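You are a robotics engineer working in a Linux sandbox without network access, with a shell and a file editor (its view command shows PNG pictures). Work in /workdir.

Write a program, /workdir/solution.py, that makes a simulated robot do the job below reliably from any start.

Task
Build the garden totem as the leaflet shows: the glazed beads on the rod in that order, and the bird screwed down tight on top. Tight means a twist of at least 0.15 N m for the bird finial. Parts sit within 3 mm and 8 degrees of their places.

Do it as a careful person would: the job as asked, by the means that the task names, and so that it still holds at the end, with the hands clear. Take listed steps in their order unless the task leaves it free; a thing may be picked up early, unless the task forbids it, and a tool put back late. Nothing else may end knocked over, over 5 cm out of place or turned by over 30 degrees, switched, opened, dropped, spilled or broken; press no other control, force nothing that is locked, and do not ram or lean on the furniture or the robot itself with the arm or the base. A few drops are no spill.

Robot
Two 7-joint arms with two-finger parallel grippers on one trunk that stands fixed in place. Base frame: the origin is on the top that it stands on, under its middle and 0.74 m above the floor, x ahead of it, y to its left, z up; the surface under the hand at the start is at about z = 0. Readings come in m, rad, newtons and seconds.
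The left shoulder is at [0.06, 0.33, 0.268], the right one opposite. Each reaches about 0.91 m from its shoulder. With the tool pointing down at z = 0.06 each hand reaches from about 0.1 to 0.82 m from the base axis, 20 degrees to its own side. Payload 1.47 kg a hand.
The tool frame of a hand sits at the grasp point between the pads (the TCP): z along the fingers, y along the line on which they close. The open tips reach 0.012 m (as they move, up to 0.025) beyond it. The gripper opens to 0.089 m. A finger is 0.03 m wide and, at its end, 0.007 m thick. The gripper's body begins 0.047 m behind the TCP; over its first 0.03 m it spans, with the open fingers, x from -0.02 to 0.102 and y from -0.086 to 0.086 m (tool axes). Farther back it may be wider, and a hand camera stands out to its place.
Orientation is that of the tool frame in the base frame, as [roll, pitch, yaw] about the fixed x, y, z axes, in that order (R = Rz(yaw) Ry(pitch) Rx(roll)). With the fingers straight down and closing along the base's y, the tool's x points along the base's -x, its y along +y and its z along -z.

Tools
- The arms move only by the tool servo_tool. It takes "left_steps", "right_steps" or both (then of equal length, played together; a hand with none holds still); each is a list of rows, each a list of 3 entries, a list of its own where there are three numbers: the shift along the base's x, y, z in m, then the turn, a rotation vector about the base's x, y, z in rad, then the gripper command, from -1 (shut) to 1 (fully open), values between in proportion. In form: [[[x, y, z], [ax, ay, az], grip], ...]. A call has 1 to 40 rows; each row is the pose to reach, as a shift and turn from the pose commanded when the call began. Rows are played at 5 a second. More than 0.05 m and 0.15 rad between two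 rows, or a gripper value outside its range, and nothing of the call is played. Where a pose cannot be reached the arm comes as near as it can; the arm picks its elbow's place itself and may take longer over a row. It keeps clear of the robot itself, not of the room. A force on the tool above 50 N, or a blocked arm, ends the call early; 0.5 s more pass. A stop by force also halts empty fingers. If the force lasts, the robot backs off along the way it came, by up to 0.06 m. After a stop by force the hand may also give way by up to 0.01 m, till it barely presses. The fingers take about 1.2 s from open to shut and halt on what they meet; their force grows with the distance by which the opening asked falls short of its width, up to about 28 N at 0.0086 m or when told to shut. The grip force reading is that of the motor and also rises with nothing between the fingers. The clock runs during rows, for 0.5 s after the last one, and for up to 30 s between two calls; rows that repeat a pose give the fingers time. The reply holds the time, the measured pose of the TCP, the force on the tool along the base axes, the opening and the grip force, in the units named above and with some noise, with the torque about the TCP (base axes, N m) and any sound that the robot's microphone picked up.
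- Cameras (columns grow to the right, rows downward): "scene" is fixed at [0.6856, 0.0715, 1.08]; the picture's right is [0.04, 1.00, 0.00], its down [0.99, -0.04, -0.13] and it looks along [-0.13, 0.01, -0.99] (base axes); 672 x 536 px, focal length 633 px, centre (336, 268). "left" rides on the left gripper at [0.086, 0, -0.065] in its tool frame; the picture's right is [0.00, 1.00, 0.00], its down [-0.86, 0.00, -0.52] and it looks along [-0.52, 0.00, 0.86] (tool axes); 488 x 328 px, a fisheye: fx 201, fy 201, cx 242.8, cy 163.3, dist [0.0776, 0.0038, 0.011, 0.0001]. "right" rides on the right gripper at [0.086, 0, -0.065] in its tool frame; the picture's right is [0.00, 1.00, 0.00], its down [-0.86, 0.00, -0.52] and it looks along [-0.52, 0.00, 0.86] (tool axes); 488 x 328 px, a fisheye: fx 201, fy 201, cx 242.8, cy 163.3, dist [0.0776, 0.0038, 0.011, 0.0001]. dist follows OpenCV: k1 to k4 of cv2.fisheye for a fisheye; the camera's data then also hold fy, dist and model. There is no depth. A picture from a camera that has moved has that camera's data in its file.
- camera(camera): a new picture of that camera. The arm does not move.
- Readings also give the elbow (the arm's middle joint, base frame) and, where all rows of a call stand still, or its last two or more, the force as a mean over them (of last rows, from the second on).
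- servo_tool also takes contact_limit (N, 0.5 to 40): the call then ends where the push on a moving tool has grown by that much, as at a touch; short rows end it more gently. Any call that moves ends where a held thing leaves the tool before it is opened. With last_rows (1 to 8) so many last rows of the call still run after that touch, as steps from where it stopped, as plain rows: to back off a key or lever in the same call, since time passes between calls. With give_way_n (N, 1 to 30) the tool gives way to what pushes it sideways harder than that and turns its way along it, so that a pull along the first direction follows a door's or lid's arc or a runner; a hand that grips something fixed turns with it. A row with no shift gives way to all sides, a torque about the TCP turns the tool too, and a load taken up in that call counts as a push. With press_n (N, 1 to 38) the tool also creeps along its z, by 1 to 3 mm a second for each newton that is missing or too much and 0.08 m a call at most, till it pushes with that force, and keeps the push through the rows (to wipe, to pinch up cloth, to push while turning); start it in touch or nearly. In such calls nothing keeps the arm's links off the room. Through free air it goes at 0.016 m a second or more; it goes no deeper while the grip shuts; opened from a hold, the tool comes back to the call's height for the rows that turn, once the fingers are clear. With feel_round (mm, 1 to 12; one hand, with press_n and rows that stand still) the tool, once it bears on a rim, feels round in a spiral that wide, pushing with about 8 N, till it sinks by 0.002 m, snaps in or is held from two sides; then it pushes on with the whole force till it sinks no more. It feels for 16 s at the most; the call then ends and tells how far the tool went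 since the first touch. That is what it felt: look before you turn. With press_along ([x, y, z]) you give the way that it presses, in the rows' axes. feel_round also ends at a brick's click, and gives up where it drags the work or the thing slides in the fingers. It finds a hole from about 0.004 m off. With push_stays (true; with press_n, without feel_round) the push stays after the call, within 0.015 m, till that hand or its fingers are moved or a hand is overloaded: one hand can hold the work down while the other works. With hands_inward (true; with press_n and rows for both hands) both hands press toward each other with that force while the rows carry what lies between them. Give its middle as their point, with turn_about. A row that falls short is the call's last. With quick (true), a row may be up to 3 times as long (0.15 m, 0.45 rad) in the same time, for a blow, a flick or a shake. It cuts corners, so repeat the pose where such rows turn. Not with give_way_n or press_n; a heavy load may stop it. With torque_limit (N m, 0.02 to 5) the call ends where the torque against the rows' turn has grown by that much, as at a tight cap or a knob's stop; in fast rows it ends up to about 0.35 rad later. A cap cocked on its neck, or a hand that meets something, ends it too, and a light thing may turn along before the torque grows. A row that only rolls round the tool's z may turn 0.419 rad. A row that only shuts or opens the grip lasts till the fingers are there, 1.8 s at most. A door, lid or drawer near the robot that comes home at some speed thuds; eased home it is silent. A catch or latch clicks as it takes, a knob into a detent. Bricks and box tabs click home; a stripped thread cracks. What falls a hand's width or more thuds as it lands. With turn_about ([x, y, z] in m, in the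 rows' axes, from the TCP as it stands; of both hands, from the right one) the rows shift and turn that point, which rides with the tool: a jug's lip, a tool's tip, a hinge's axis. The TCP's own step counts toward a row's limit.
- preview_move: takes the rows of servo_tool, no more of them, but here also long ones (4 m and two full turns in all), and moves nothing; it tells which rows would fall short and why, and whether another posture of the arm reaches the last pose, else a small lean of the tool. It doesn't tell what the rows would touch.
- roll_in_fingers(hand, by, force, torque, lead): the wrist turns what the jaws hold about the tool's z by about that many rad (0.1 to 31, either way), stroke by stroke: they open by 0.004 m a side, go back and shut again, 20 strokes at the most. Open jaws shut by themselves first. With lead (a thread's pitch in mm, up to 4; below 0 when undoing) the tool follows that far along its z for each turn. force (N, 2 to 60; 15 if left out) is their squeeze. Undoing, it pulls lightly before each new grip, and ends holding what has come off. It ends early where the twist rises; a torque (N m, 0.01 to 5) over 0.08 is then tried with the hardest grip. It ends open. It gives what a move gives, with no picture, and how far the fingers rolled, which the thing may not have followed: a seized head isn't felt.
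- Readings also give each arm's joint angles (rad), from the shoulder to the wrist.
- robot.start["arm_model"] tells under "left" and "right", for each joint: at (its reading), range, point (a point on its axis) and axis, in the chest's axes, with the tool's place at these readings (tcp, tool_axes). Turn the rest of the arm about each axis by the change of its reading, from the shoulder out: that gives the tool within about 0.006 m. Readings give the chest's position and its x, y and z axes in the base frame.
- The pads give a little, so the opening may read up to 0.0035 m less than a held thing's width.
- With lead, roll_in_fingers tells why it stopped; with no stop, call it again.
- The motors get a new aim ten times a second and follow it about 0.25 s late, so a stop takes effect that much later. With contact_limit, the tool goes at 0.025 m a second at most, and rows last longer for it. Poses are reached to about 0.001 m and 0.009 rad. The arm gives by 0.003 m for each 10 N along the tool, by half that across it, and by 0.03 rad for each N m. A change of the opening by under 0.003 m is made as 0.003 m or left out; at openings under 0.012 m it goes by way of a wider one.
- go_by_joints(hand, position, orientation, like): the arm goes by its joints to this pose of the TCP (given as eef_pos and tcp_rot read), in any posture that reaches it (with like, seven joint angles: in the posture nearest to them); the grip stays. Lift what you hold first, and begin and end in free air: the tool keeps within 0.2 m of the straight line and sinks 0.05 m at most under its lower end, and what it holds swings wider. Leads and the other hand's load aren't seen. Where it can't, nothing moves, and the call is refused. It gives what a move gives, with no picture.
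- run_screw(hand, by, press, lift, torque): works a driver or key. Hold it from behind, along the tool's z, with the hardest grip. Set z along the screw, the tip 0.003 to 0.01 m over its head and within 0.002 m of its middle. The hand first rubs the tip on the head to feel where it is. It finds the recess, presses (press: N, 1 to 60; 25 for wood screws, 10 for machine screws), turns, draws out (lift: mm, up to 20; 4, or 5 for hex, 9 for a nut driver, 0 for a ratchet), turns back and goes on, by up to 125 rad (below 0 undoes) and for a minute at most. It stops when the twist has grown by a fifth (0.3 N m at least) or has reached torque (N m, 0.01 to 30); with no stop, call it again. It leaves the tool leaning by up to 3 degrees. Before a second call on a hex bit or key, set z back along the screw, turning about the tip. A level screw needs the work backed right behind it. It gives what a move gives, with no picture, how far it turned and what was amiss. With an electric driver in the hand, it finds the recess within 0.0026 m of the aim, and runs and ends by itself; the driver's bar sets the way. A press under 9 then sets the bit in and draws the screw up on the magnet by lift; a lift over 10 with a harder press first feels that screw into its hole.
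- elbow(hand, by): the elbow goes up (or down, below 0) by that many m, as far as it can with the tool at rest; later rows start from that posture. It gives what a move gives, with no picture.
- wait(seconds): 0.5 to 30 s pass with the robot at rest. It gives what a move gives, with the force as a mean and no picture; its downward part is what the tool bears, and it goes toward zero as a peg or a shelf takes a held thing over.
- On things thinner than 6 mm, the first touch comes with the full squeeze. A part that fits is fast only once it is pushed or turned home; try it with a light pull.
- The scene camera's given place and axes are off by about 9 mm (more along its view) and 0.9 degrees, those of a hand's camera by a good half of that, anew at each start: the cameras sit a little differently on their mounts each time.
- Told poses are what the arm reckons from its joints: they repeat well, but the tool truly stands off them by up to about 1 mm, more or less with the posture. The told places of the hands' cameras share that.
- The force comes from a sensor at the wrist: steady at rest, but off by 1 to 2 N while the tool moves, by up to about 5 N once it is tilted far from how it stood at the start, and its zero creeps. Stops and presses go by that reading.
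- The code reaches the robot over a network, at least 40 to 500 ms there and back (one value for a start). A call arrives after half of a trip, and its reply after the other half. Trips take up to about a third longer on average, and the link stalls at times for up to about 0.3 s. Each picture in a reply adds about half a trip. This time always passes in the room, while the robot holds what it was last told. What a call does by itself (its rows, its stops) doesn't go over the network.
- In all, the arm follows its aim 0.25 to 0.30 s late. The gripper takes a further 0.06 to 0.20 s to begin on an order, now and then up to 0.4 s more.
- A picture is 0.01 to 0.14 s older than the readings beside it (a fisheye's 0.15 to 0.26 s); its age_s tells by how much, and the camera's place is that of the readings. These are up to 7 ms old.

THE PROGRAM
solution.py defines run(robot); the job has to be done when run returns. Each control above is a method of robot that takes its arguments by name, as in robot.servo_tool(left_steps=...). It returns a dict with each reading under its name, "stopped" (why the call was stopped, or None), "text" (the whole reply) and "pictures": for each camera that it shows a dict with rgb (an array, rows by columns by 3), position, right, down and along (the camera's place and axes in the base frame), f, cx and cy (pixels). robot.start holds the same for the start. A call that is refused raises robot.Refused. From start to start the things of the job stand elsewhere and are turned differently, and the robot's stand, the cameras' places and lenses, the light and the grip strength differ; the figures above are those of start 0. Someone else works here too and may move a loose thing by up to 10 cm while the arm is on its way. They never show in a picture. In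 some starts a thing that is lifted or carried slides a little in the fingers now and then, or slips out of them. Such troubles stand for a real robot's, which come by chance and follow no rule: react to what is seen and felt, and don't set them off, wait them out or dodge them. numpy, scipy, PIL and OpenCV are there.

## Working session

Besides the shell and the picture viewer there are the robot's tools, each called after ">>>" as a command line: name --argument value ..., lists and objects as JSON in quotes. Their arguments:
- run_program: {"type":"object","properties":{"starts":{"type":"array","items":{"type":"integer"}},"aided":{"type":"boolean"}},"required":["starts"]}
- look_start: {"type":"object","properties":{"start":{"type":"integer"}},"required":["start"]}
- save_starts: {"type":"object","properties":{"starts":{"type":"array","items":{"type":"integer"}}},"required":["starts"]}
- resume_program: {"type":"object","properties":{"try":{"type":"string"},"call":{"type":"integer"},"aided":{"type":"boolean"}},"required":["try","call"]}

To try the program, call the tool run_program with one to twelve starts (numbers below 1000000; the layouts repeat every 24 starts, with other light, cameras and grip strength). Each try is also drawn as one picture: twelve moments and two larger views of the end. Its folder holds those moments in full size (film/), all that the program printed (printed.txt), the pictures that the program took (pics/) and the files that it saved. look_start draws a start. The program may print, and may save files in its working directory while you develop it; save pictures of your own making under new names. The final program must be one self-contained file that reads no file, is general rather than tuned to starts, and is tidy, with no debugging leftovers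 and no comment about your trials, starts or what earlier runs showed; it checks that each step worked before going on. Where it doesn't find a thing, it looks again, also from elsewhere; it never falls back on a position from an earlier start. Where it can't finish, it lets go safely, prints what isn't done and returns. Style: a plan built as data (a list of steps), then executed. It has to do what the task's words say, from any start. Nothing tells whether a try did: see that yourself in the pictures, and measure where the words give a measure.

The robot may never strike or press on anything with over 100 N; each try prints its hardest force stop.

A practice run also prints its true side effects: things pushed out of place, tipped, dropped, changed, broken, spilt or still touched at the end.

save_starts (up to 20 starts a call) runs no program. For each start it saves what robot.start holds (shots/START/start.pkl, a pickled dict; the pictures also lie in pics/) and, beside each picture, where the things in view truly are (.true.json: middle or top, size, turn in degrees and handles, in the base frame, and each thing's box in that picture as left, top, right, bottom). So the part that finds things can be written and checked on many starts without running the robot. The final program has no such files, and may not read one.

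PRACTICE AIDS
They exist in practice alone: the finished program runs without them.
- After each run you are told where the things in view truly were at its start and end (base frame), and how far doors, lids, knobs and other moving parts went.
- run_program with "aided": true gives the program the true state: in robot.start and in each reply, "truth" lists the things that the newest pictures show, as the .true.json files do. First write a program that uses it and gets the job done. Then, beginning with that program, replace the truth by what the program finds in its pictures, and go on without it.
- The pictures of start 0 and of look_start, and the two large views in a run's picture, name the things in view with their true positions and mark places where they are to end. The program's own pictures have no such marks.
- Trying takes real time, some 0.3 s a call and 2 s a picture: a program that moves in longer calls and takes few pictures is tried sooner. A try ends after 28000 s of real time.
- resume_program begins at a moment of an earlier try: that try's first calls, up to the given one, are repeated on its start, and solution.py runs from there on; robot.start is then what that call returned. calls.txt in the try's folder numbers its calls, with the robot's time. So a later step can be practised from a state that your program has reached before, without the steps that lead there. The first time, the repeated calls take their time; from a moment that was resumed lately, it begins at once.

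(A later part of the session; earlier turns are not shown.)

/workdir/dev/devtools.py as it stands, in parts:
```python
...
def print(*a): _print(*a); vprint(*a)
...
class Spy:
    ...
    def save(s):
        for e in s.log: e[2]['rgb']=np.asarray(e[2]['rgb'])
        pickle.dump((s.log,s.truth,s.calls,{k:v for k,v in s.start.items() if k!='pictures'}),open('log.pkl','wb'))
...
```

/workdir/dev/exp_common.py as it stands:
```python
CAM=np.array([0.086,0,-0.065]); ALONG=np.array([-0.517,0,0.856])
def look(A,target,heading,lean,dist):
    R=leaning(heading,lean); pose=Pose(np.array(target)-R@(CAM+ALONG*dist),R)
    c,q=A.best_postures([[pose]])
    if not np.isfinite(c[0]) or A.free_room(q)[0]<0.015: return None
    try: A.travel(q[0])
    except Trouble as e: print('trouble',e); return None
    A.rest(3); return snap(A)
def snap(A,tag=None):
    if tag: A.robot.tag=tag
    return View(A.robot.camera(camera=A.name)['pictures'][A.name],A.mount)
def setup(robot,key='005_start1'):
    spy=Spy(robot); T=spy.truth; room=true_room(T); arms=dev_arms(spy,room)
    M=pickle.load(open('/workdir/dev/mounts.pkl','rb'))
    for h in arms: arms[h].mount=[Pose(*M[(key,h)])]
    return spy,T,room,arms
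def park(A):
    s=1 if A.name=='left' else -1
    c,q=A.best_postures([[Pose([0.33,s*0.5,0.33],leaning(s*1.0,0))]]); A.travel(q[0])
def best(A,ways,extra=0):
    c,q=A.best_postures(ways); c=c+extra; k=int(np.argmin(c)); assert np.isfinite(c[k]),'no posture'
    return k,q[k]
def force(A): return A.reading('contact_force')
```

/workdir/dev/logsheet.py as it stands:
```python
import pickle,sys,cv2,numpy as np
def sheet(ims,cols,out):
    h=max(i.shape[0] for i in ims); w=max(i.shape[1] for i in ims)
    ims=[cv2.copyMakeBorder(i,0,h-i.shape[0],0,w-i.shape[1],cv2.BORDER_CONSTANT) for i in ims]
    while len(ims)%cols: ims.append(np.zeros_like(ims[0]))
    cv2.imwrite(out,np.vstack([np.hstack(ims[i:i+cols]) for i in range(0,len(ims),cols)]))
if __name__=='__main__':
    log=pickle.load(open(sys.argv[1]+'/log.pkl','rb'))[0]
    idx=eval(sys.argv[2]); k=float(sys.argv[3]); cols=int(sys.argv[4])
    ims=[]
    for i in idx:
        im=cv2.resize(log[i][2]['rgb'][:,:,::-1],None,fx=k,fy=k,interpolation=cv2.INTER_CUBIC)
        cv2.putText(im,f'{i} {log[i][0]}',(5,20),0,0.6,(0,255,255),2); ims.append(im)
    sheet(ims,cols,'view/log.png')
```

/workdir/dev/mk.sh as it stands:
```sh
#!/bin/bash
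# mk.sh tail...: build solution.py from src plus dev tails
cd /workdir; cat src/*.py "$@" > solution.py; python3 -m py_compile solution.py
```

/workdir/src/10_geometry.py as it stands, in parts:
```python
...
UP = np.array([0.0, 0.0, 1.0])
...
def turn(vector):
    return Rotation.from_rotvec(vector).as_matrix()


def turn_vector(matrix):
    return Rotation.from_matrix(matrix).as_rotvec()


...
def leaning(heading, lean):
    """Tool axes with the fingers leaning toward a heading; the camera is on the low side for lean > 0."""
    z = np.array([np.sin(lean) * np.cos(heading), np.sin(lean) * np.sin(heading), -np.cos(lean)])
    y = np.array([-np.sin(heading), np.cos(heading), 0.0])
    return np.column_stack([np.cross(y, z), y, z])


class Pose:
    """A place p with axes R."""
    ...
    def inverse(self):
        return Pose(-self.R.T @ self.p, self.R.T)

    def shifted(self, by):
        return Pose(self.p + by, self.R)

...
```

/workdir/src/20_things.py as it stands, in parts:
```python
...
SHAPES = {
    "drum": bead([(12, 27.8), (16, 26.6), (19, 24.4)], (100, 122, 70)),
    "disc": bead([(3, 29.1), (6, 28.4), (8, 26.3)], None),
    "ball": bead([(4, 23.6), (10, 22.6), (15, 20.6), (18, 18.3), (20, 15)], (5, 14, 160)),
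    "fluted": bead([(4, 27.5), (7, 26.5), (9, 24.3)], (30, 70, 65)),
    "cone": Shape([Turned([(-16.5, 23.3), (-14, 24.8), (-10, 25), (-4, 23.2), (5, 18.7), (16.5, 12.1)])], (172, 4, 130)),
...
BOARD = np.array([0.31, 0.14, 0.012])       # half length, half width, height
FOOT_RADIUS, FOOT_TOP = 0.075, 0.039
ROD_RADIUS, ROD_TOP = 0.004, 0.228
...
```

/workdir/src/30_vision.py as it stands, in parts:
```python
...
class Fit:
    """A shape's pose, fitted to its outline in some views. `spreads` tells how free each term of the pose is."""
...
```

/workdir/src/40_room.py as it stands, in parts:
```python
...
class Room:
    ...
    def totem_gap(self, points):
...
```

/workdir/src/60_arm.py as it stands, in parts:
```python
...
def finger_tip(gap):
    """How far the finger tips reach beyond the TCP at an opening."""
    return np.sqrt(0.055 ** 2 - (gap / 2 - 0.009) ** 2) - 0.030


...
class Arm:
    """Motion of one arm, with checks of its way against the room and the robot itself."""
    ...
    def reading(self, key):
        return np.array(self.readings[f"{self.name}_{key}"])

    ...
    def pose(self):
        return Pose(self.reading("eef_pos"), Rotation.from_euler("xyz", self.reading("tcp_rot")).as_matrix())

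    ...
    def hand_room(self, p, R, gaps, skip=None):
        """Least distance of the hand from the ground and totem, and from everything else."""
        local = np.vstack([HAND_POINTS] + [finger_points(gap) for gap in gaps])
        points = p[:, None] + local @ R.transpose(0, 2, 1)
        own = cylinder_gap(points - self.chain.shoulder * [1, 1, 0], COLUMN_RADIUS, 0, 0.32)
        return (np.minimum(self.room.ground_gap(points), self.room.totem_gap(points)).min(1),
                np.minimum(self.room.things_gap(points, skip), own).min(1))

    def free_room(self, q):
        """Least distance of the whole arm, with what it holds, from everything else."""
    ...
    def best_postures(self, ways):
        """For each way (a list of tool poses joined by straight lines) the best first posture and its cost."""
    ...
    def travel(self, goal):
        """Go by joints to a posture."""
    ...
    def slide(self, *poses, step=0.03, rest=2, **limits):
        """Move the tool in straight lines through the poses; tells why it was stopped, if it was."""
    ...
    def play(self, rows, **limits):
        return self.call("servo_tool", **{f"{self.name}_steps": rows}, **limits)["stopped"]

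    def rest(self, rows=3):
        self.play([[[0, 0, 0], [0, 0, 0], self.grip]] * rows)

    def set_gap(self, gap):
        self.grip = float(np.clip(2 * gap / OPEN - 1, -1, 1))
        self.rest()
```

View /workdir/view/log.png

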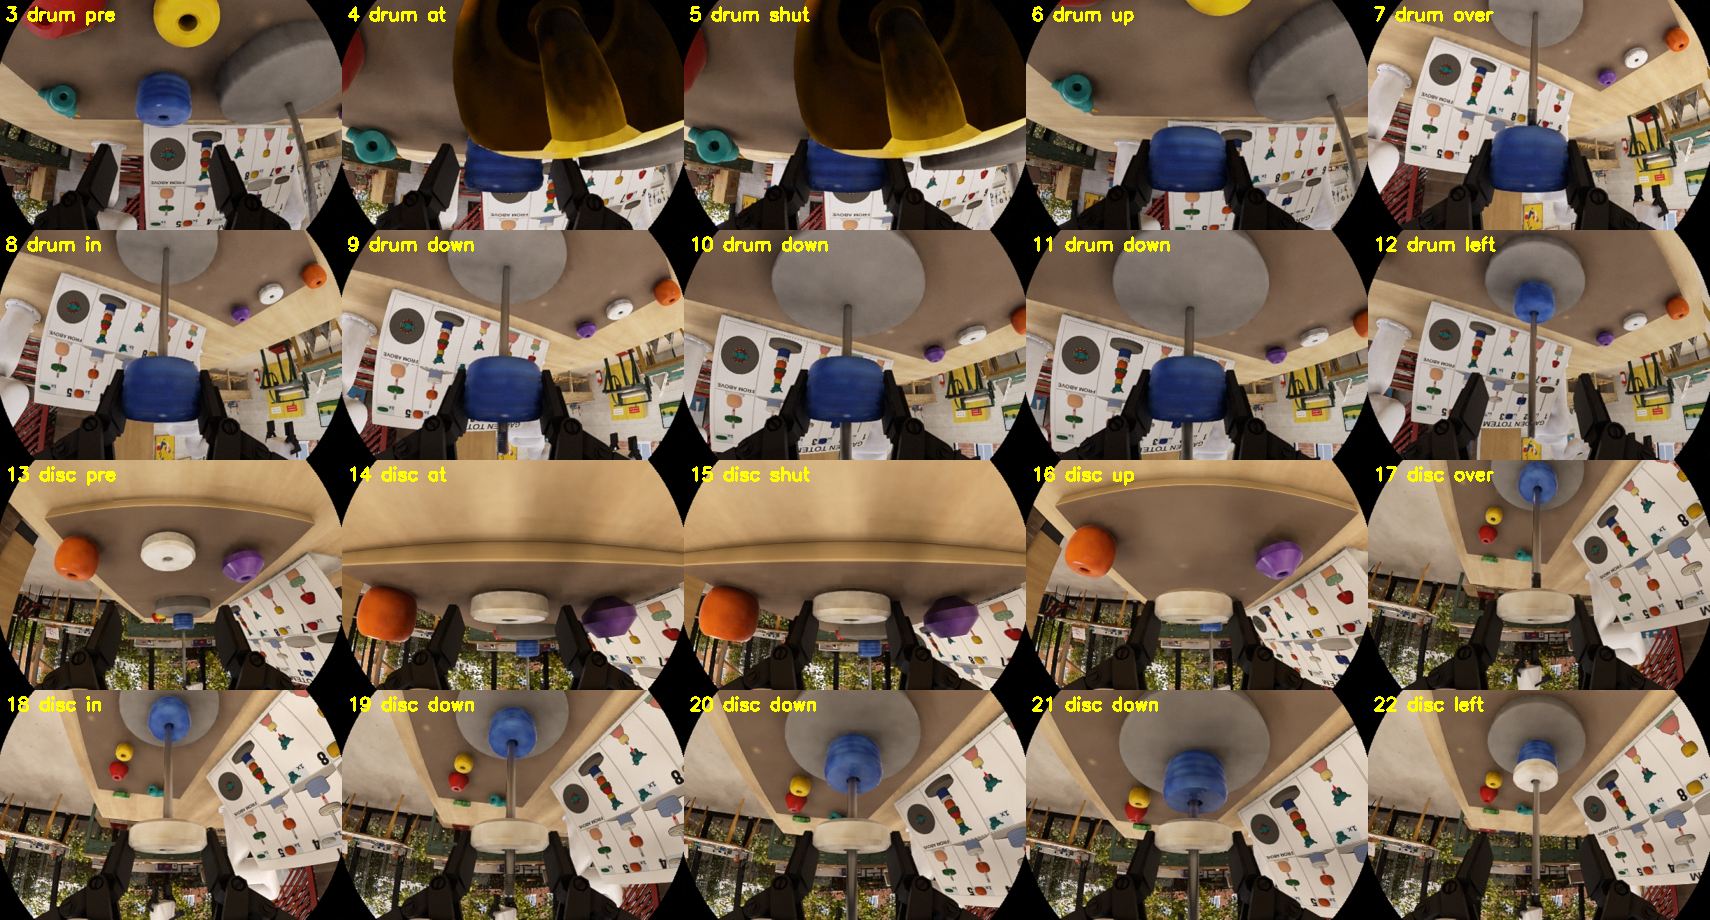

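View /workdir/runs/006_start1/film.png

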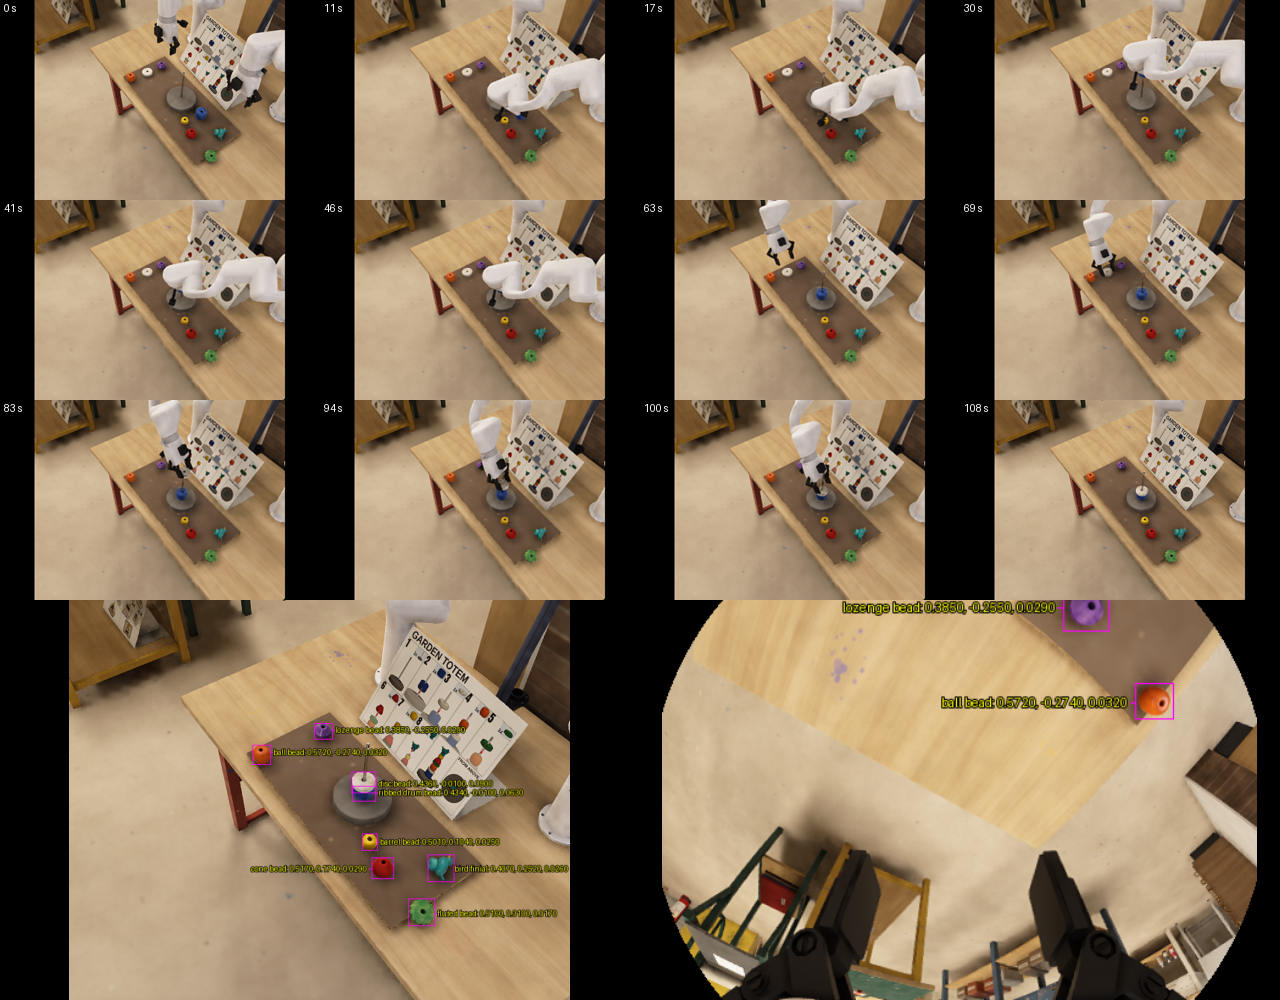

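```bash
cd /workdir && sed -i 's/FOOT_RADIUS, FOOT_TOP = 0.075, 0.039/FOOT_RADIUS, FOOT_TOP = 0.075, 0.044/' src/20_things.py
cat > dev/exp_bird.py <<'EOF'
def bird_views(A,P):
    vs=[]
    for k in range(10):
        v=look(A,P,k*1.3,-0.4,0.15)
        if v: vs.append(v)
        if len(vs)==3: break
    return vs
def run(robot):
    spy,T,room,arms=setup(robot); sh=SHAPES['bird']
    try:
        for A in arms.values(): park(A)
        A,B=arms['left'],arms['right']; spy.tag='bird'
        P=np.array(T['bird']['centre']); vs=bird_views(A,P)
        hyp=[Pose(P,turn([0,0,np.radians(T['bird']['yaw'])])@turn([s*np.pi/2,0,0])) for s in(1,-1)]
        f=max((Fit(sh,h,vs,[.01,.01,.01,.2,.2,.2],(10,6,4,2.5)) for h in hyp),key=lambda f:f.quality); P=f.pose
        print('bird',P.p,np.degrees(P.tilt),f.quality)
        s=np.sign(P.R[2,1]); z=np.array([0,-s,0]); x=np.array([0,0,-1.]); R1=np.c_[x,np.cross(z,x),z]
        G1=Pose(np.array([0,0,-.0285])-z*(finger_tip(.029)-.009),R1)
        g=P@G1; print('room',A.hand_room(g.p[None],g.R[None],[.029,.05],'bird'))
        k,q=best(A,[[g.shifted(-.06*g.axis),g]]); A.set_gap(.05); A.travel(q); A.rest(); snap(A,'pre')
        print(A.slide(g,step=.015)); snap(A,'at'); A.grip=-1; A.rest(4); print('gap',A.gap); snap(A,'shut')
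        A.slide(A.pose.shifted(.07*UP),step=.02); A.load='bird'; del room.loose['bird']; v=snap(A,'up')
        f=Fit(sh,A.pose@G1.inverse(),[v],[.003]*3+[.1]*3,held=True); d=G1@A.pose.inverse()@f.pose; print('inhand',d.p*1e3,np.degrees(turn_vector(d.R)),f.quality)
        rng=np.random.default_rng(0); cands=[]
        G2=[Pose([0,0,-.009+finger_tip(.026)],turn([0,0,a])@np.diag([-1.,1,-1])) for a in(0,np.pi)]
        for i in range(300):
            hand=Pose([rng.uniform(.35,.6),rng.uniform(-.25,.25),rng.uniform(.16,.3)],leaning(rng.uniform(-2.6,-.5),rng.uniform(.6,1.5)))
            if room.totem_gap(hand.p)>.1: cands.append(hand)
        c1,q1=A.best_postures([[h,h.shifted(-.06*h.axis)] for h in cands]); c1[A.free_room(q1)<.03]=np.inf
        W=[[(h@G1.inverse()@G2[i%2]) for _ in(0,1)] for i,h in enumerate(cands)]; W=[[w[0].shifted(-.08*w[0].axis),w[1]] for w in W]
        c2,q2=B.best_postures(W); c2[B.free_room(q2)<.03]=np.inf
        k=int(np.argmin(c1+c2)); print(cands[k].p,c1[k],c2[k])
        A.travel(q1[k]); A.rest()
        far=W[k][1].shifted(-.17*W[k][1].axis); _,q=best(B,[[far,W[k][1]]]); B.set_gap(.05); B.travel(q)
        B.slide(W[k][0],rest=3); vb=snap(B,'ho pre'); va=snap(A,'ho pre')
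        f=Fit(sh,A.pose@G1.inverse(),[va,vb],[.003]*3+[.1]*3,held=True); d=G1@A.pose.inverse()@f.pose; print('inhand2',d.p*1e3,np.degrees(turn_vector(d.R)),f.quality)
        g=f.pose@G2[k%2]; print(B.slide(g,step=.015,rest=3),(B.pose.p-g.p)*1e3); snap(B,'ho at'); snap(A,'ho at')
        B.grip=-1; B.rest(4); print('gap',B.gap,force(A),force(B))
        A.set_gap(.05); A.load=None; B.load='bird'; A.slide(A.pose.shifted(-.06*A.pose.axis),step=.02); vb=snap(B,'ho done'); va=snap(A,'ho done')
        f=Fit(sh,B.pose@G2[k%2].inverse(),[va,vb],[.003]*3+[.1]*3,held=True); d=G2[k%2]@B.pose.inverse()@f.pose; print('inhand3',d.p*1e3,np.degrees(turn_vector(d.R)),f.quality)
        held=B.pose.inverse()@f.pose; pickle.dump((held.p,held.R),open('/tmp/held.pkl','wb')); pickle.dump((held.p,held.R),open('held.pkl','wb'))
        A.slide(A.pose.shifted(-.08*A.pose.axis),step=.03); park(A)
        top=room.foot.p+UP*(ROD_TOP+.027)
        ways=[[Pose(top+.04*UP,turn([0,0,a]))@held.inverse(),Pose(top,turn([0,0,a]))@held.inverse()] for a in np.arange(24)*np.pi/12]
        c,q=B.best_postures(ways); k=int(np.argmin(c+2*np.abs(q[:,6]+1.6))); B.travel(q[k]); W=ways[k]
        B.slide(W[1].shifted(.005*UP),rest=3); snap(B,'over'); print('calls',spy.n)
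        print(B.slide(W[1].shifted(-.02*UP),step=.002,contact_limit=4)); B.rest(); print('sunk',(B.pose.p-W[1].p)*1e3,force(B)); snap(B,'on')
        for i in range(4):
            rows=[[[0,0,0],[0,0,-.1*j],-1] for j in range(1,9)]
            print(B.play(rows,press_n=4,torque_limit=.2)); B.rest(); print('sunk',(B.pose.p-W[1].p)*1e3,force(B),B.reading('ft_torque'),B.q[6],B.gap)
        snap(B,'turned'); B.set_gap(.088); B.rest(); snap(B,'open'); print(T['bird'])
    finally: spy.save()
EOF
dev/mk.sh dev/devtools.py dev/exp_common.py dev/exp_bird.py
```

```text
(no output)
```

>>> run_program --starts '[1]' --aided true

```text
start 1: the program ran to its end; ended at 103 s after 61 calls; force stops 0; side effects: none; picture: runs/007_start1/film.png
truly, at the start (base frame, m): ribbed drum bead middle [0.413, 0.119, 0.031], turned 1.0 degrees; disc bead middle [0.473, -0.263, 0.02], turned -179.0 degrees; ball bead middle [0.572, -0.274, 0.032], turned 88.0 degrees; fluted bead middle [0.516, 0.31, 0.017], turned -151.0 degrees; cone bead middle [0.517, 0.174, 0.029], turned -89.0 degrees; barrel bead middle [0.501, 0.104, 0.025], turned -41.0 degrees; bird finial middle [0.407, 0.252, 0.026], turned -137.0 degrees; lozenge bead middle [0.385, -0.255, 0.029], turned 90.0 degrees; totem foot middle [0.435, -0.01, 0.12], turned 90.0 degrees; totem ware board middle [0.455, -0.01, 0.006], turned 90.0 degrees; garden totem leaflet middle [0.174, -0.04, 0.133], turned 86.0 degrees
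truly, at the end (base frame, m): ribbed drum bead middle [0.413, 0.119, 0.031], turned 1.0 degrees; disc bead middle [0.473, -0.263, 0.02], turned -179.0 degrees; ball bead middle [0.572, -0.274, 0.032], turned 88.0 degrees; fluted bead middle [0.516, 0.31, 0.017], turned -151.0 degrees; cone bead middle [0.517, 0.174, 0.029], turned -89.0 degrees; barrel bead middle [0.501, 0.104, 0.025], turned -41.0 degrees; bird finial middle [0.435, -0.01, 0.249], turned 176.0 degrees; totem foot middle [0.435, -0.01, 0.12], turned 90.0 degrees; totem ware board middle [0.455, -0.01, 0.006], turned 90.0 degrees; garden totem leaflet middle [0.209, -0.043, 0.133], turned 89.0 degrees; lozenge bead middle [0.385, -0.255, 0.029], turned 90.0 degrees
bird [0.4065 0.2512 0.0268] 95.76663543904446 0.8181670439789124
room (array([0.0029]), array([0.0451]))
None
gap 0.0308
inhand [-1.6659 -6.0753  7.0741] [-9.8977 -4.4414 -9.2496] 0.46631292454517037
[ 0.518  -0.1502  0.2919] 0.7193703334566153 0.5818436918155364
inhand2 [-0.456  -0.8024  0.7724] [ 1.8518 -2.0114  0.1531] 0.43812913765780265
None [-0.0511 -0.1601  0.1375]
gap 0.0276 [-0.3  0.5 -0.5] [ 0.  -0.1  0. ]
inhand3 [ 0.4251 -0.5427  0.0375] [-1.3986  1.7501  0.0168] 0.5695822551002628
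calls 46
stopped in row 8 (right hand): the force on the tool changed by as much as was asked; the commanded pose now lies on the row's line, as far along as the tool got
sunk [ 0.008  -0.6569 -4.7051] [ 2.  -1.5  0. ]
None
sunk [ 0.108   0.0431 -5.0051] [-0.5 -1.7  3.5] [-0.06  0.01  0.03] 1.506 0.0276
None
sunk [ 0.408   0.4431 -5.1051] [1.8 0.4 2.9] [0.01 0.04 0.03] 2.3 0.0276
None
sunk [ 1.008   0.4431 -5.1051] [ 3.  -0.2  3.4] [ 0.02 -0.01  0.01] 3.061 0.0276
None
sunk [ 1.108   0.1431 -5.2051] [4.3 1.2 3.9] [ 0.14 -0.13 -0.01] 3.06 0.0276
{'name': 'bird finial', 'centre': [0.435, -0.01, 0.249], 'size': [0.067, 0.029, 0.054], 'yaw': 176.0, 'tilt': 0, 'foot_top_z': [0.222, 0.276]}
```

```bash
cd /workdir && python3 dev/logsheet.py runs/007_start1 "range(3,20)" 0.7 5; cat runs/007_start1/log.txt | cut -c1-220 | grep -v ' pic '
```

```text
   [1] go_by l t=1.6 p=[0.3298, 0.501, 0.3302] F=[-0.1, -0.2, 0.3] T=[0.02, -0.02, 0.0] gap=0.0888 g=0.1 [ 0.49 -0.8  -0.7   2.22 -0.47  1.59 -2.19] dq=0.01 
   [2] go_by r t=4.3 p=[0.331, -0.4992, 0.3298] F=[-0.2, 0.1, -0.1] T=[-0.01, -0.02, 0.01] gap=0.0888 g=0.0 [ 0.76 -0.98 -0.78  2.19 -0.63  1.72 -2.01] dq=0.03 
   [3] go_by l t=7.4 p=[0.4398, 0.2517, 0.0811] F=[-0.8, -0.1, 1.1] T=[0.01, -0.15, 0.01] gap=0.0888 g=0.1 [ 2.24 -0.57 -1.99  2.13 -0.43  1.22 -2.6 ] dq=0.07 
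   [4] servo l t=8.8 p=[0.4397, 0.252, 0.0812] F=[-0.9, 0.0, 0.9] T=[0.0, -0.16, 0.01] gap=0.0888 g=0.0   
   [6] go_by l t=10.8 p=[0.4559, 0.3257, 0.1223] F=[-1.1, 0.0, 0.8] T=[0.0, -0.19, 0.03] gap=0.0888 g=0.1 [ 1.84 -0.7  -1.76  2.09 -0.45  1.32 -2.56] dq=0.04 
   [7] go_by l t=12.8 p=[0.4158, 0.2835, 0.0816] F=[-0.3, 0.6, -0.1] T=[-0.08, -0.03, 0.03] gap=0.0888 g=0.1 [ 1.48 -0.54 -1.58  2.54 -0.23  0.75 -1.72] dq=0.01 
   [8] servo l t=14.2 p=[0.4157, 0.2835, 0.0814] F=[-0.2, 0.5, -0.1] T=[-0.07, -0.02, 0.02] gap=0.0888 g=0.1   
   [10] go_by l t=16.9 p=[0.4126, 0.2822, 0.201] F=[0.2, 0.3, -0.2] T=[-0.06, 0.03, -0.01] gap=0.0888 g=0.0 [ 1.11 -0.88 -1.06  2.56 -0.5   0.99 -0.7 ] dq=0.04 
   [11] go_by l t=19.0 p=[0.3788, 0.2686, 0.0811] F=[0.8, 0.3, -0.6] T=[-0.05, 0.09, -0.02] gap=0.0888 g=0.1 [ 0.95 -0.54 -1.18  2.95 -1.12  0.24  0.29] dq=0.06 
   [12] servo l t=20.4 p=[0.3791, 0.2686, 0.0814] F=[0.8, 0.3, -0.7] T=[-0.05, 0.09, -0.02] gap=0.0888 g=0.0   
bird [0.4065 0.2512 0.0268] 95.76663543904446 0.8181670439789124
room (array([0.0029]), array([0.0451]))
   [14] servo l t=23.1 p=[0.379, 0.2686, 0.0813] F=[0.7, 0.3, -0.6] T=[-0.06, 0.08, -0.02] gap=0.05 g=0.1   
   [15] go_by l t=24.6 p=[0.411, 0.2613, 0.1196] F=[0.3, 0.1, -0.3] T=[-0.01, 0.03, 0.0] gap=0.05 g=0.1 [ 1.16 -0.64 -1.13  2.74 -0.8   0.64  0.11] dq=0.01 
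   [16] go_by l t=26.1 p=[0.4326, 0.2468, 0.1036] F=[-0.5, 0.0, 0.1] T=[0.02, -0.06, 0.03] gap=0.05 g=0.0 [ 1.62 -0.59 -1.5   2.47 -0.5   0.84 -0.31] dq=0.03 
   [17] servo l t=27.6 p=[0.4324, 0.2469, 0.1035] F=[-0.4, 0.0, 0.1] T=[0.02, -0.06, 0.02] gap=0.05 g=0.0   
   [19] servo l t=30.3 p=[0.4268, 0.2345, 0.0448] F=[-0.4, 0.4, 0.2] T=[-0.05, -0.05, 0.03] gap=0.05 g=0.1   
None
   [21] servo l t=33.0 p=[0.4269, 0.2345, 0.0449] F=[-0.5, 0.3, 0.5] T=[-0.05, -0.05, 0.04] gap=0.0308 g=28.2   
gap 0.0308
   [23] servo l t=35.5 p=[0.4272, 0.2344, 0.1149] F=[-0.1, 0.3, -0.8] T=[-0.05, -0.02, 0.01] gap=0.0308 g=28.0   
inhand [-1.6659 -6.0753  7.0741] [-9.8977 -4.4414 -9.2496] 0.46631292454517037
[ 0.518  -0.1502  0.2919] 0.7193703334566153 0.5818436918155364
   [25] go_by l t=40.3 p=[0.4991, -0.0056, 0.2714] F=[0.7, 0.2, -1.2] T=[-0.03, 0.09, -0.01] gap=0.0308 g=28.0 [-0.04  0.09  0.73  1.92 -0.13  0.91  1.4 ] dq=0.07 
   [26] go_by l t=42.0 p=[0.5179, -0.1507, 0.2917] F=[-0.5, 0.4, -0.3] T=[-0.01, -0.05, 0.07] gap=0.0308 g=27.2 [-0.15  0.73  1.12  1.47 -0.04  0.95  2.05] dq=0.06 
   [27] servo l t=43.5 p=[0.5182, -0.1502, 0.2914] F=[-0.4, 0.4, -0.6] T=[-0.03, -0.04, 0.07] gap=0.0308 g=28.1   
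   [28] servo r t=46.6 p=[0.3302, -0.5002, 0.3296] F=[-0.1, -0.1, 0.1] T=[0.02, -0.02, 0.01] gap=0.05 g=0.0   
   [29] go_by r t=50.4 p=[0.4729, -0.3186, 0.4171] F=[0.0, 0.1, 0.0] T=[-0.06, 0.03, 0.09] gap=0.05 g=0.0 [ 1.17 -0.94 -1.04  2.05  0.    1.22  0.44] dq=0.05 
   [30] servo r t=52.4 p=[0.4904, -0.2526, 0.3592] F=[0.1, 0.1, 0.0] T=[-0.05, 0.03, 0.12] gap=0.05 g=0.1   
inhand2 [-0.456  -0.8024  0.7724] [ 1.8518 -2.0114  0.1531] 0.43812913765780265
   [33] servo r t=55.9 p=[0.5051, -0.194, 0.3072] F=[0.0, 0.0, 0.0] T=[-0.04, 0.02, 0.1] gap=0.05 g=0.1   
None [-0.0511 -0.1601  0.1375]
   [36] servo r t=59.2 p=[0.5051, -0.1941, 0.3072] F=[0.0, -0.1, 0.0] T=[-0.01, 0.04, 0.02] gap=0.0276 g=27.9   
gap 0.0276 [-0.3  0.5 -0.5] [ 0.  -0.1  0. ]
   [37] servo l t=61.0 p=[0.5181, -0.1501, 0.2914] F=[-0.4, 0.3, 0.0] T=[-0.03, -0.04, 0.07] gap=0.0496 g=0.1   
   [38] servo l t=62.8 p=[0.5283, -0.1131, 0.3379] F=[-0.4, 0.4, 0.1] T=[-0.03, -0.04, 0.05] gap=0.0496 g=0.0   
inhand3 [ 0.4251 -0.5427  0.0375] [-1.3986  1.7501  0.0168] 0.5695822551002628
   [41] servo l t=65.7 p=[0.541, -0.0639, 0.3993] F=[-0.6, 0.4, 0.1] T=[-0.03, -0.07, 0.07] gap=0.0496 g=0.0   
   [42] go_by l t=71.1 p=[0.3295, 0.5002, 0.3301] F=[0.1, -0.1, 0.0] T=[0.02, 0.01, 0.01] gap=0.0496 g=0.1 [-2.23  1.12  2.34  2.17 -0.73  1.84 -1.88] dq=0.04 
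   [43] go_by r t=73.2 p=[0.3867, 0.0324, 0.3324] F=[0.3, 0.1, -0.6] T=[-0.07, 0.07, 0.16] gap=0.0276 g=27.3 [ 1.76 -0.74 -0.98  2.58  0.07  0.16  1.18] dq=0.03 
   [44] go_by r t=75.8 p=[0.4343, -0.0093, 0.3109] F=[-0.1, 0.2, -0.5] T=[-0.03, -0.01, 0.01] gap=0.0276 g=27.5 [ 1.43  0.01 -0.73  1.8   0.01  1.29  0.71] dq=0.14 
   [45] servo r t=77.6 p=[0.4343, -0.0105, 0.2754] F=[-0.2, -0.1, -0.6] T=[0.02, -0.03, 0.02] gap=0.0276 g=27.8   
calls 46
   [47] servo r t=80.4 p=[0.4342, -0.0106, 0.2661] F=[-0.2, -0.5, 0.4] T=[0.12, -0.03, 0.0] gap=0.0276 g=27.3   stopped in row 8 (right hand): the force on the tool changed by as much as was asked; the commanded pose now
stopped in row 8 (right hand): the force on the tool changed by as much as was asked; the commanded pose now lies on the row's line, as far along as the tool got
   [48] servo r t=81.8 p=[0.4341, -0.0105, 0.2661] F=[2.0, -1.5, 0.0] T=[0.12, -0.04, 0.02] gap=0.0276 g=27.8   
sunk [ 0.008  -0.6569 -4.7051] [ 2.  -1.5  0. ]
   [50] servo r t=84.8 p=[0.4342, -0.0099, 0.2658] F=[-0.4, -1.8, 3.4] T=[-0.05, 0.02, 0.03] gap=0.0276 g=27.7   
None
   [51] servo r t=86.2 p=[0.4342, -0.0098, 0.2658] F=[-0.5, -1.7, 3.5] T=[-0.06, 0.01, 0.03] gap=0.0276 g=28.6   
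sunk [ 0.108   0.0431 -5.0051] [-0.5 -1.7  3.5] [-0.06  0.01  0.03] 1.506 0.0276
   [52] servo r t=88.7 p=[0.4345, -0.0094, 0.2657] F=[1.7, 0.5, 3.1] T=[-0.05, 0.04, 0.03] gap=0.0276 g=27.8   
None
   [53] servo r t=90.1 p=[0.4345, -0.0094, 0.2657] F=[1.8, 0.4, 2.9] T=[0.01, 0.04, 0.03] gap=0.0276 g=27.6   
sunk [ 0.408   0.4431 -5.1051] [1.8 0.4 2.9] [0.01 0.04 0.03] 2.3 0.0276
   [54] servo r t=92.6 p=[0.4352, -0.0094, 0.2657] F=[2.8, 0.1, 3.4] T=[-0.01, 0.01, 0.02] gap=0.0276 g=28.1   
None
   [55] servo r t=94.0 p=[0.4351, -0.0094, 0.2657] F=[3.0, -0.2, 3.4] T=[0.02, -0.01, 0.01] gap=0.0276 g=27.5   
sunk [ 1.008   0.4431 -5.1051] [ 3.  -0.2  3.4] [ 0.02 -0.01  0.01] 3.061 0.0276
   [56] servo r t=96.5 p=[0.4351, -0.0097, 0.2657] F=[4.9, 1.5, 3.4] T=[0.15, -0.16, 0.03] gap=0.0276 g=27.7   the right upper arm leant on something, up to 5 N
None
   [57] servo r t=97.9 p=[0.4352, -0.0097, 0.2656] F=[4.3, 1.2, 3.9] T=[0.14, -0.13, -0.01] gap=0.0276 g=27.5   the right upper arm leant on something, up to 4 N
sunk [ 1.108   0.1431 -5.2051] [4.3 1.2 3.9] [ 0.14 -0.13 -0.01] 3.06 0.0276
   [59] servo r t=101.2 p=[0.4352, -0.0096, 0.2654] F=[-0.3, 0.1, 0.0] T=[-0.01, -0.04, 0.01] gap=0.0884 g=0.1   
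   [60] servo r t=102.6 p=[0.4352, -0.0096, 0.2654] F=[-0.2, 0.0, 0.3] T=[0.01, -0.03, 0.01] gap=0.0884 g=0.0   
{'name': 'bird finial', 'centre': [0.435, -0.01, 0.249], 'size': [0.067, 0.029, 0.054], 'yaw': 176.0, 'tilt': 0, 'foot_top_z': [0.222, 0.276]}
```

View /workdir/view/log.png

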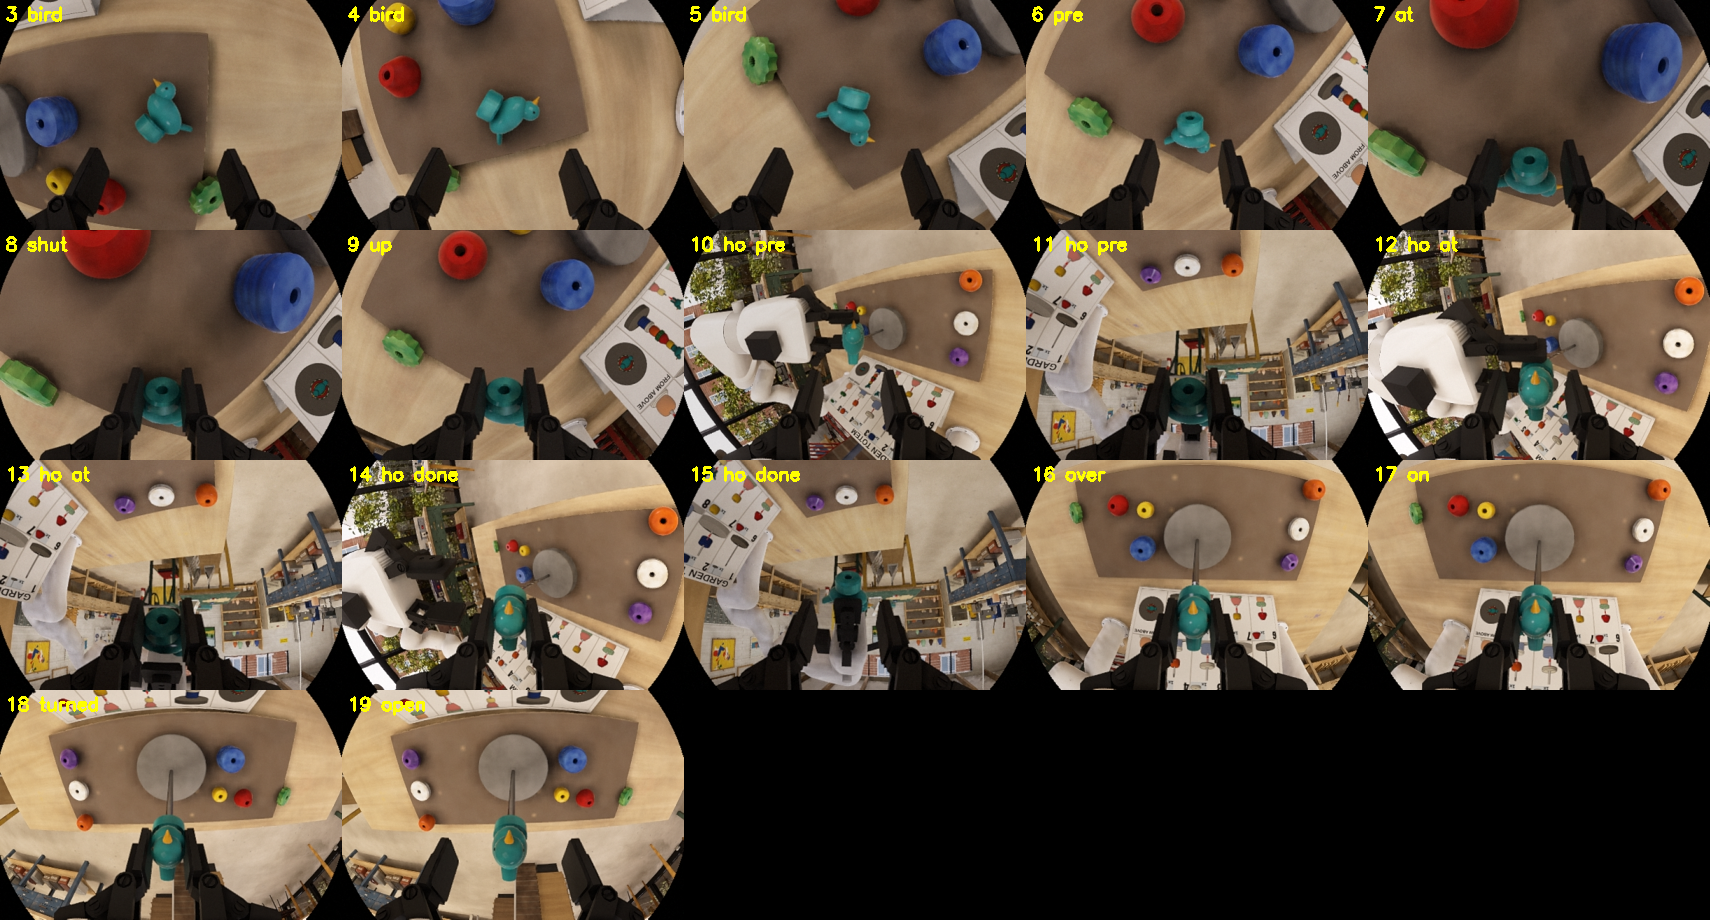

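View /workdir/runs/007_start1/film.png

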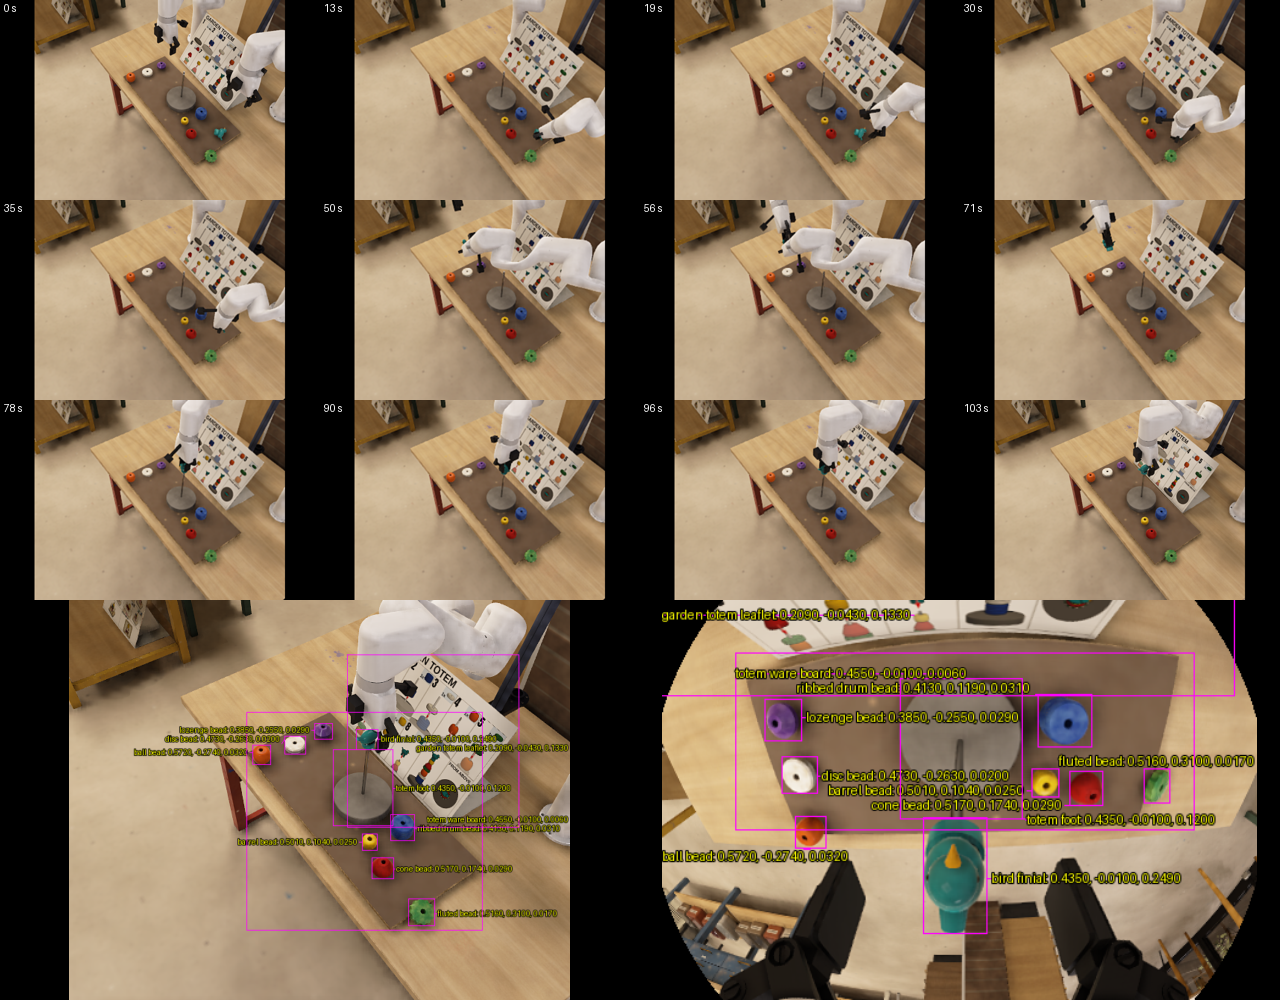

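```bash
cd /workdir
cat > dev/exp_screw.py <<'EOF'
def run(robot):
    spy=Spy(robot); B=Arm.__new__(Arm); B.robot=spy; B.name='right'; B.readings=dict(spy.start); B.grip=-1
    try:
        z0=B.pose.p[2]
        def turnrows(a,g,dz=0,n=None):
            n=n or int(np.ceil(abs(a)/.3)); return [[[0,0,dz*j/n],[0,0,-a*j/n],g] for j in range(1,n+1)]
        a=1.6-B.q[6]; tot=0
        for i in range(24):
            q0=B.q[6]; st=B.play(turnrows(a,-1),press_n=3,torque_limit=.25); tot+=B.q[6]-q0; B.grip=-1; B.rest()
            print(i,round(tot/6.283,2),'z',round((B.pose.p[2]-z0)*1e3,2),B.pose.p[:2],force(B),B.reading('ft_torque'),B.gap,st)
            if st: break
            B.play([[[0,0,0],[0,0,0],1]]+turnrows(-np.pi,1)+[[[0,0,0],[0,0,np.pi],1]])
            if i%3==0: snap(B,str(i)); print(spy.truth['bird'])
            B.rest(2); a=np.pi
        B.set_gap(.088); snap(B,'end'); print(spy.truth['bird'])
    finally: spy.save()
EOF
dev/mk.sh dev/devtools.py dev/exp_common.py dev/exp_screw.py; sed -i 's/View(A.robot.camera(camera=A.name)\[.pictures.\]\[A.name\],A.mount)/View(A.robot.camera(camera=A.name)["pictures"][A.name],getattr(A,"mount",[Pose([0,0,0])]))/' dev/exp_common.py;  dev/mk.sh dev/devtools.py dev/exp_common.py dev/exp_screw.py; sed -n 45,52p runs/007_start1/calls.txt | cut -c1-200
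```

```text
45 77.6 s servo_tool
46 77.9 s camera
47 80.4 s servo_tool
48 81.8 s servo_tool
49 82.2 s camera
50 84.8 s servo_tool
51 86.2 s servo_tool
52 88.7 s servo_tool
```

>>> resume_program --try "007_start1" --call 48 --aided true

```text
start 1: the program ran to its end; ended at 227 s after 56 calls; force stops 0; side effects: none; picture: runs/008_start1/film.png
truly, at the start (base frame, m): ribbed drum bead middle [0.413, 0.119, 0.031], turned 1.0 degrees; disc bead middle [0.473, -0.263, 0.02], turned -179.0 degrees; ball bead middle [0.572, -0.274, 0.032], turned 88.0 degrees; fluted bead middle [0.516, 0.31, 0.017], turned -151.0 degrees; cone bead middle [0.517, 0.174, 0.029], turned -89.0 degrees; barrel bead middle [0.501, 0.104, 0.025], turned -41.0 degrees; bird finial middle [0.407, 0.252, 0.026], turned -137.0 degrees; lozenge bead middle [0.385, -0.255, 0.029], turned 90.0 degrees; totem foot middle [0.435, -0.01, 0.12], turned 90.0 degrees; totem ware board middle [0.455, -0.01, 0.006], turned 90.0 degrees; garden totem leaflet middle [0.174, -0.04, 0.133], turned 86.0 degrees
truly, at the end (base frame, m): ribbed drum bead middle [0.413, 0.119, 0.031], turned 1.0 degrees; disc bead middle [0.473, -0.263, 0.02], turned -179.0 degrees; ball bead middle [0.572, -0.274, 0.032], turned 88.0 degrees; fluted bead middle [0.516, 0.311, 0.017], turned -152.0 degrees; cone bead middle [0.517, 0.174, 0.029], turned -89.0 degrees; barrel bead middle [0.501, 0.104, 0.025], turned -41.0 degrees; bird finial middle [0.431, -0.009, 0.242], turned -3.0 degrees; totem foot middle [0.432, -0.009, 0.12], turned 82.0 degrees; totem ware board middle [0.455, -0.01, 0.006], turned 90.0 degrees; garden totem leaflet middle [0.174, -0.04, 0.133], turned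 86.0 degrees; lozenge bead middle [0.385, -0.255, 0.029], turned 90.0 degrees
0 0.15 z -0.4 [ 0.4343 -0.0099] [ 0.  -0.6  2.6] [-0.02 -0.01  0.02] 0.0276 None
{'name': 'bird finial', 'centre': [0.435, -0.01, 0.249], 'size': [0.067, 0.029, 0.054], 'yaw': -53.0, 'tilt': 0, 'foot_top_z': [0.222, 0.277]}
1 0.66 z -2.2 [ 0.4353 -0.011 ] [ 1.1 -2.3  3.2] [-0.09  0.02  0.02] 0.0276 None
2 1.17 z -4.8 [ 0.4354 -0.0113] [ 0.8 -2.5  3.5] [-0.05  0.02  0.02] 0.0276 None
3 1.68 z -6.7 [ 0.4347 -0.0107] [ 3.1 -1.   3.4] [-0.24  0.23  0.01] 0.0276 None
{'name': 'bird finial', 'centre': [0.435, -0.01, 0.248], 'size': [0.067, 0.029, 0.054], 'yaw': 127.0, 'tilt': 0, 'foot_top_z': [0.22, 0.275]}
4 2.18 z -9.2 [ 0.4346 -0.011 ] [-1.4 -4.2  3.9] [-0.1  -0.08  0.02] 0.0292 None
5 2.69 z -12.4 [ 0.4345 -0.0111] [ 0.8 -2.7  2.9] [-0.06  0.04  0.01] 0.0292 None
6 3.2 z -14.9 [ 0.435  -0.0114] [ 0.9 -2.8  3.2] [-0.05  0.05  0.  ] 0.0292 None
{'name': 'bird finial', 'centre': [0.434, -0.01, 0.246], 'size': [0.067, 0.029, 0.054], 'yaw': -52.0, 'tilt': 0, 'foot_top_z': [0.218, 0.273]}
7 3.71 z -17.8 [ 0.4348 -0.0113] [ 2.5 -3.   3.1] [-0.19 -0.09  0.01] 0.0292 None
8 4.21 z -20.7 [ 0.4345 -0.0112] [ 2.3 -3.6  3.6] [-0.06  0.05  0.  ] 0.0292 None
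9 4.72 z -24.2 [ 0.4342 -0.011 ] [ 1.3 -2.3  3.3] [-0.07  0.06  0.01] 0.0292 None
{'name': 'bird finial', 'centre': [0.434, -0.01, 0.244], 'size': [0.067, 0.029, 0.054], 'yaw': 128.0, 'tilt': 0, 'foot_top_z': [0.217, 0.271]}
10 5.23 z -26.8 [ 0.4345 -0.0112] [ 1.  -2.3  3.3] [-0.05  0.07  0.01] 0.0292 None
11 5.74 z -29.9 [ 0.434  -0.0107] [ 2.6 -1.8  3.3] [-0.05  0.07  0.  ] 0.0292 None
12 6.1 z -33.2 [ 0.4327 -0.0098] [-2.   2.2  0. ] [-0.13  0.01 -0.15] 0.0292 stopped in row 10 (right hand): the torque grew by the amount asked; the commanded pose is now the measured one
{'name': 'bird finial', 'centre': [0.431, -0.009, 0.242], 'size': [0.067, 0.029, 0.054], 'yaw': -3.0, 'tilt': 0, 'foot_top_z': [0.215, 0.269]}
```

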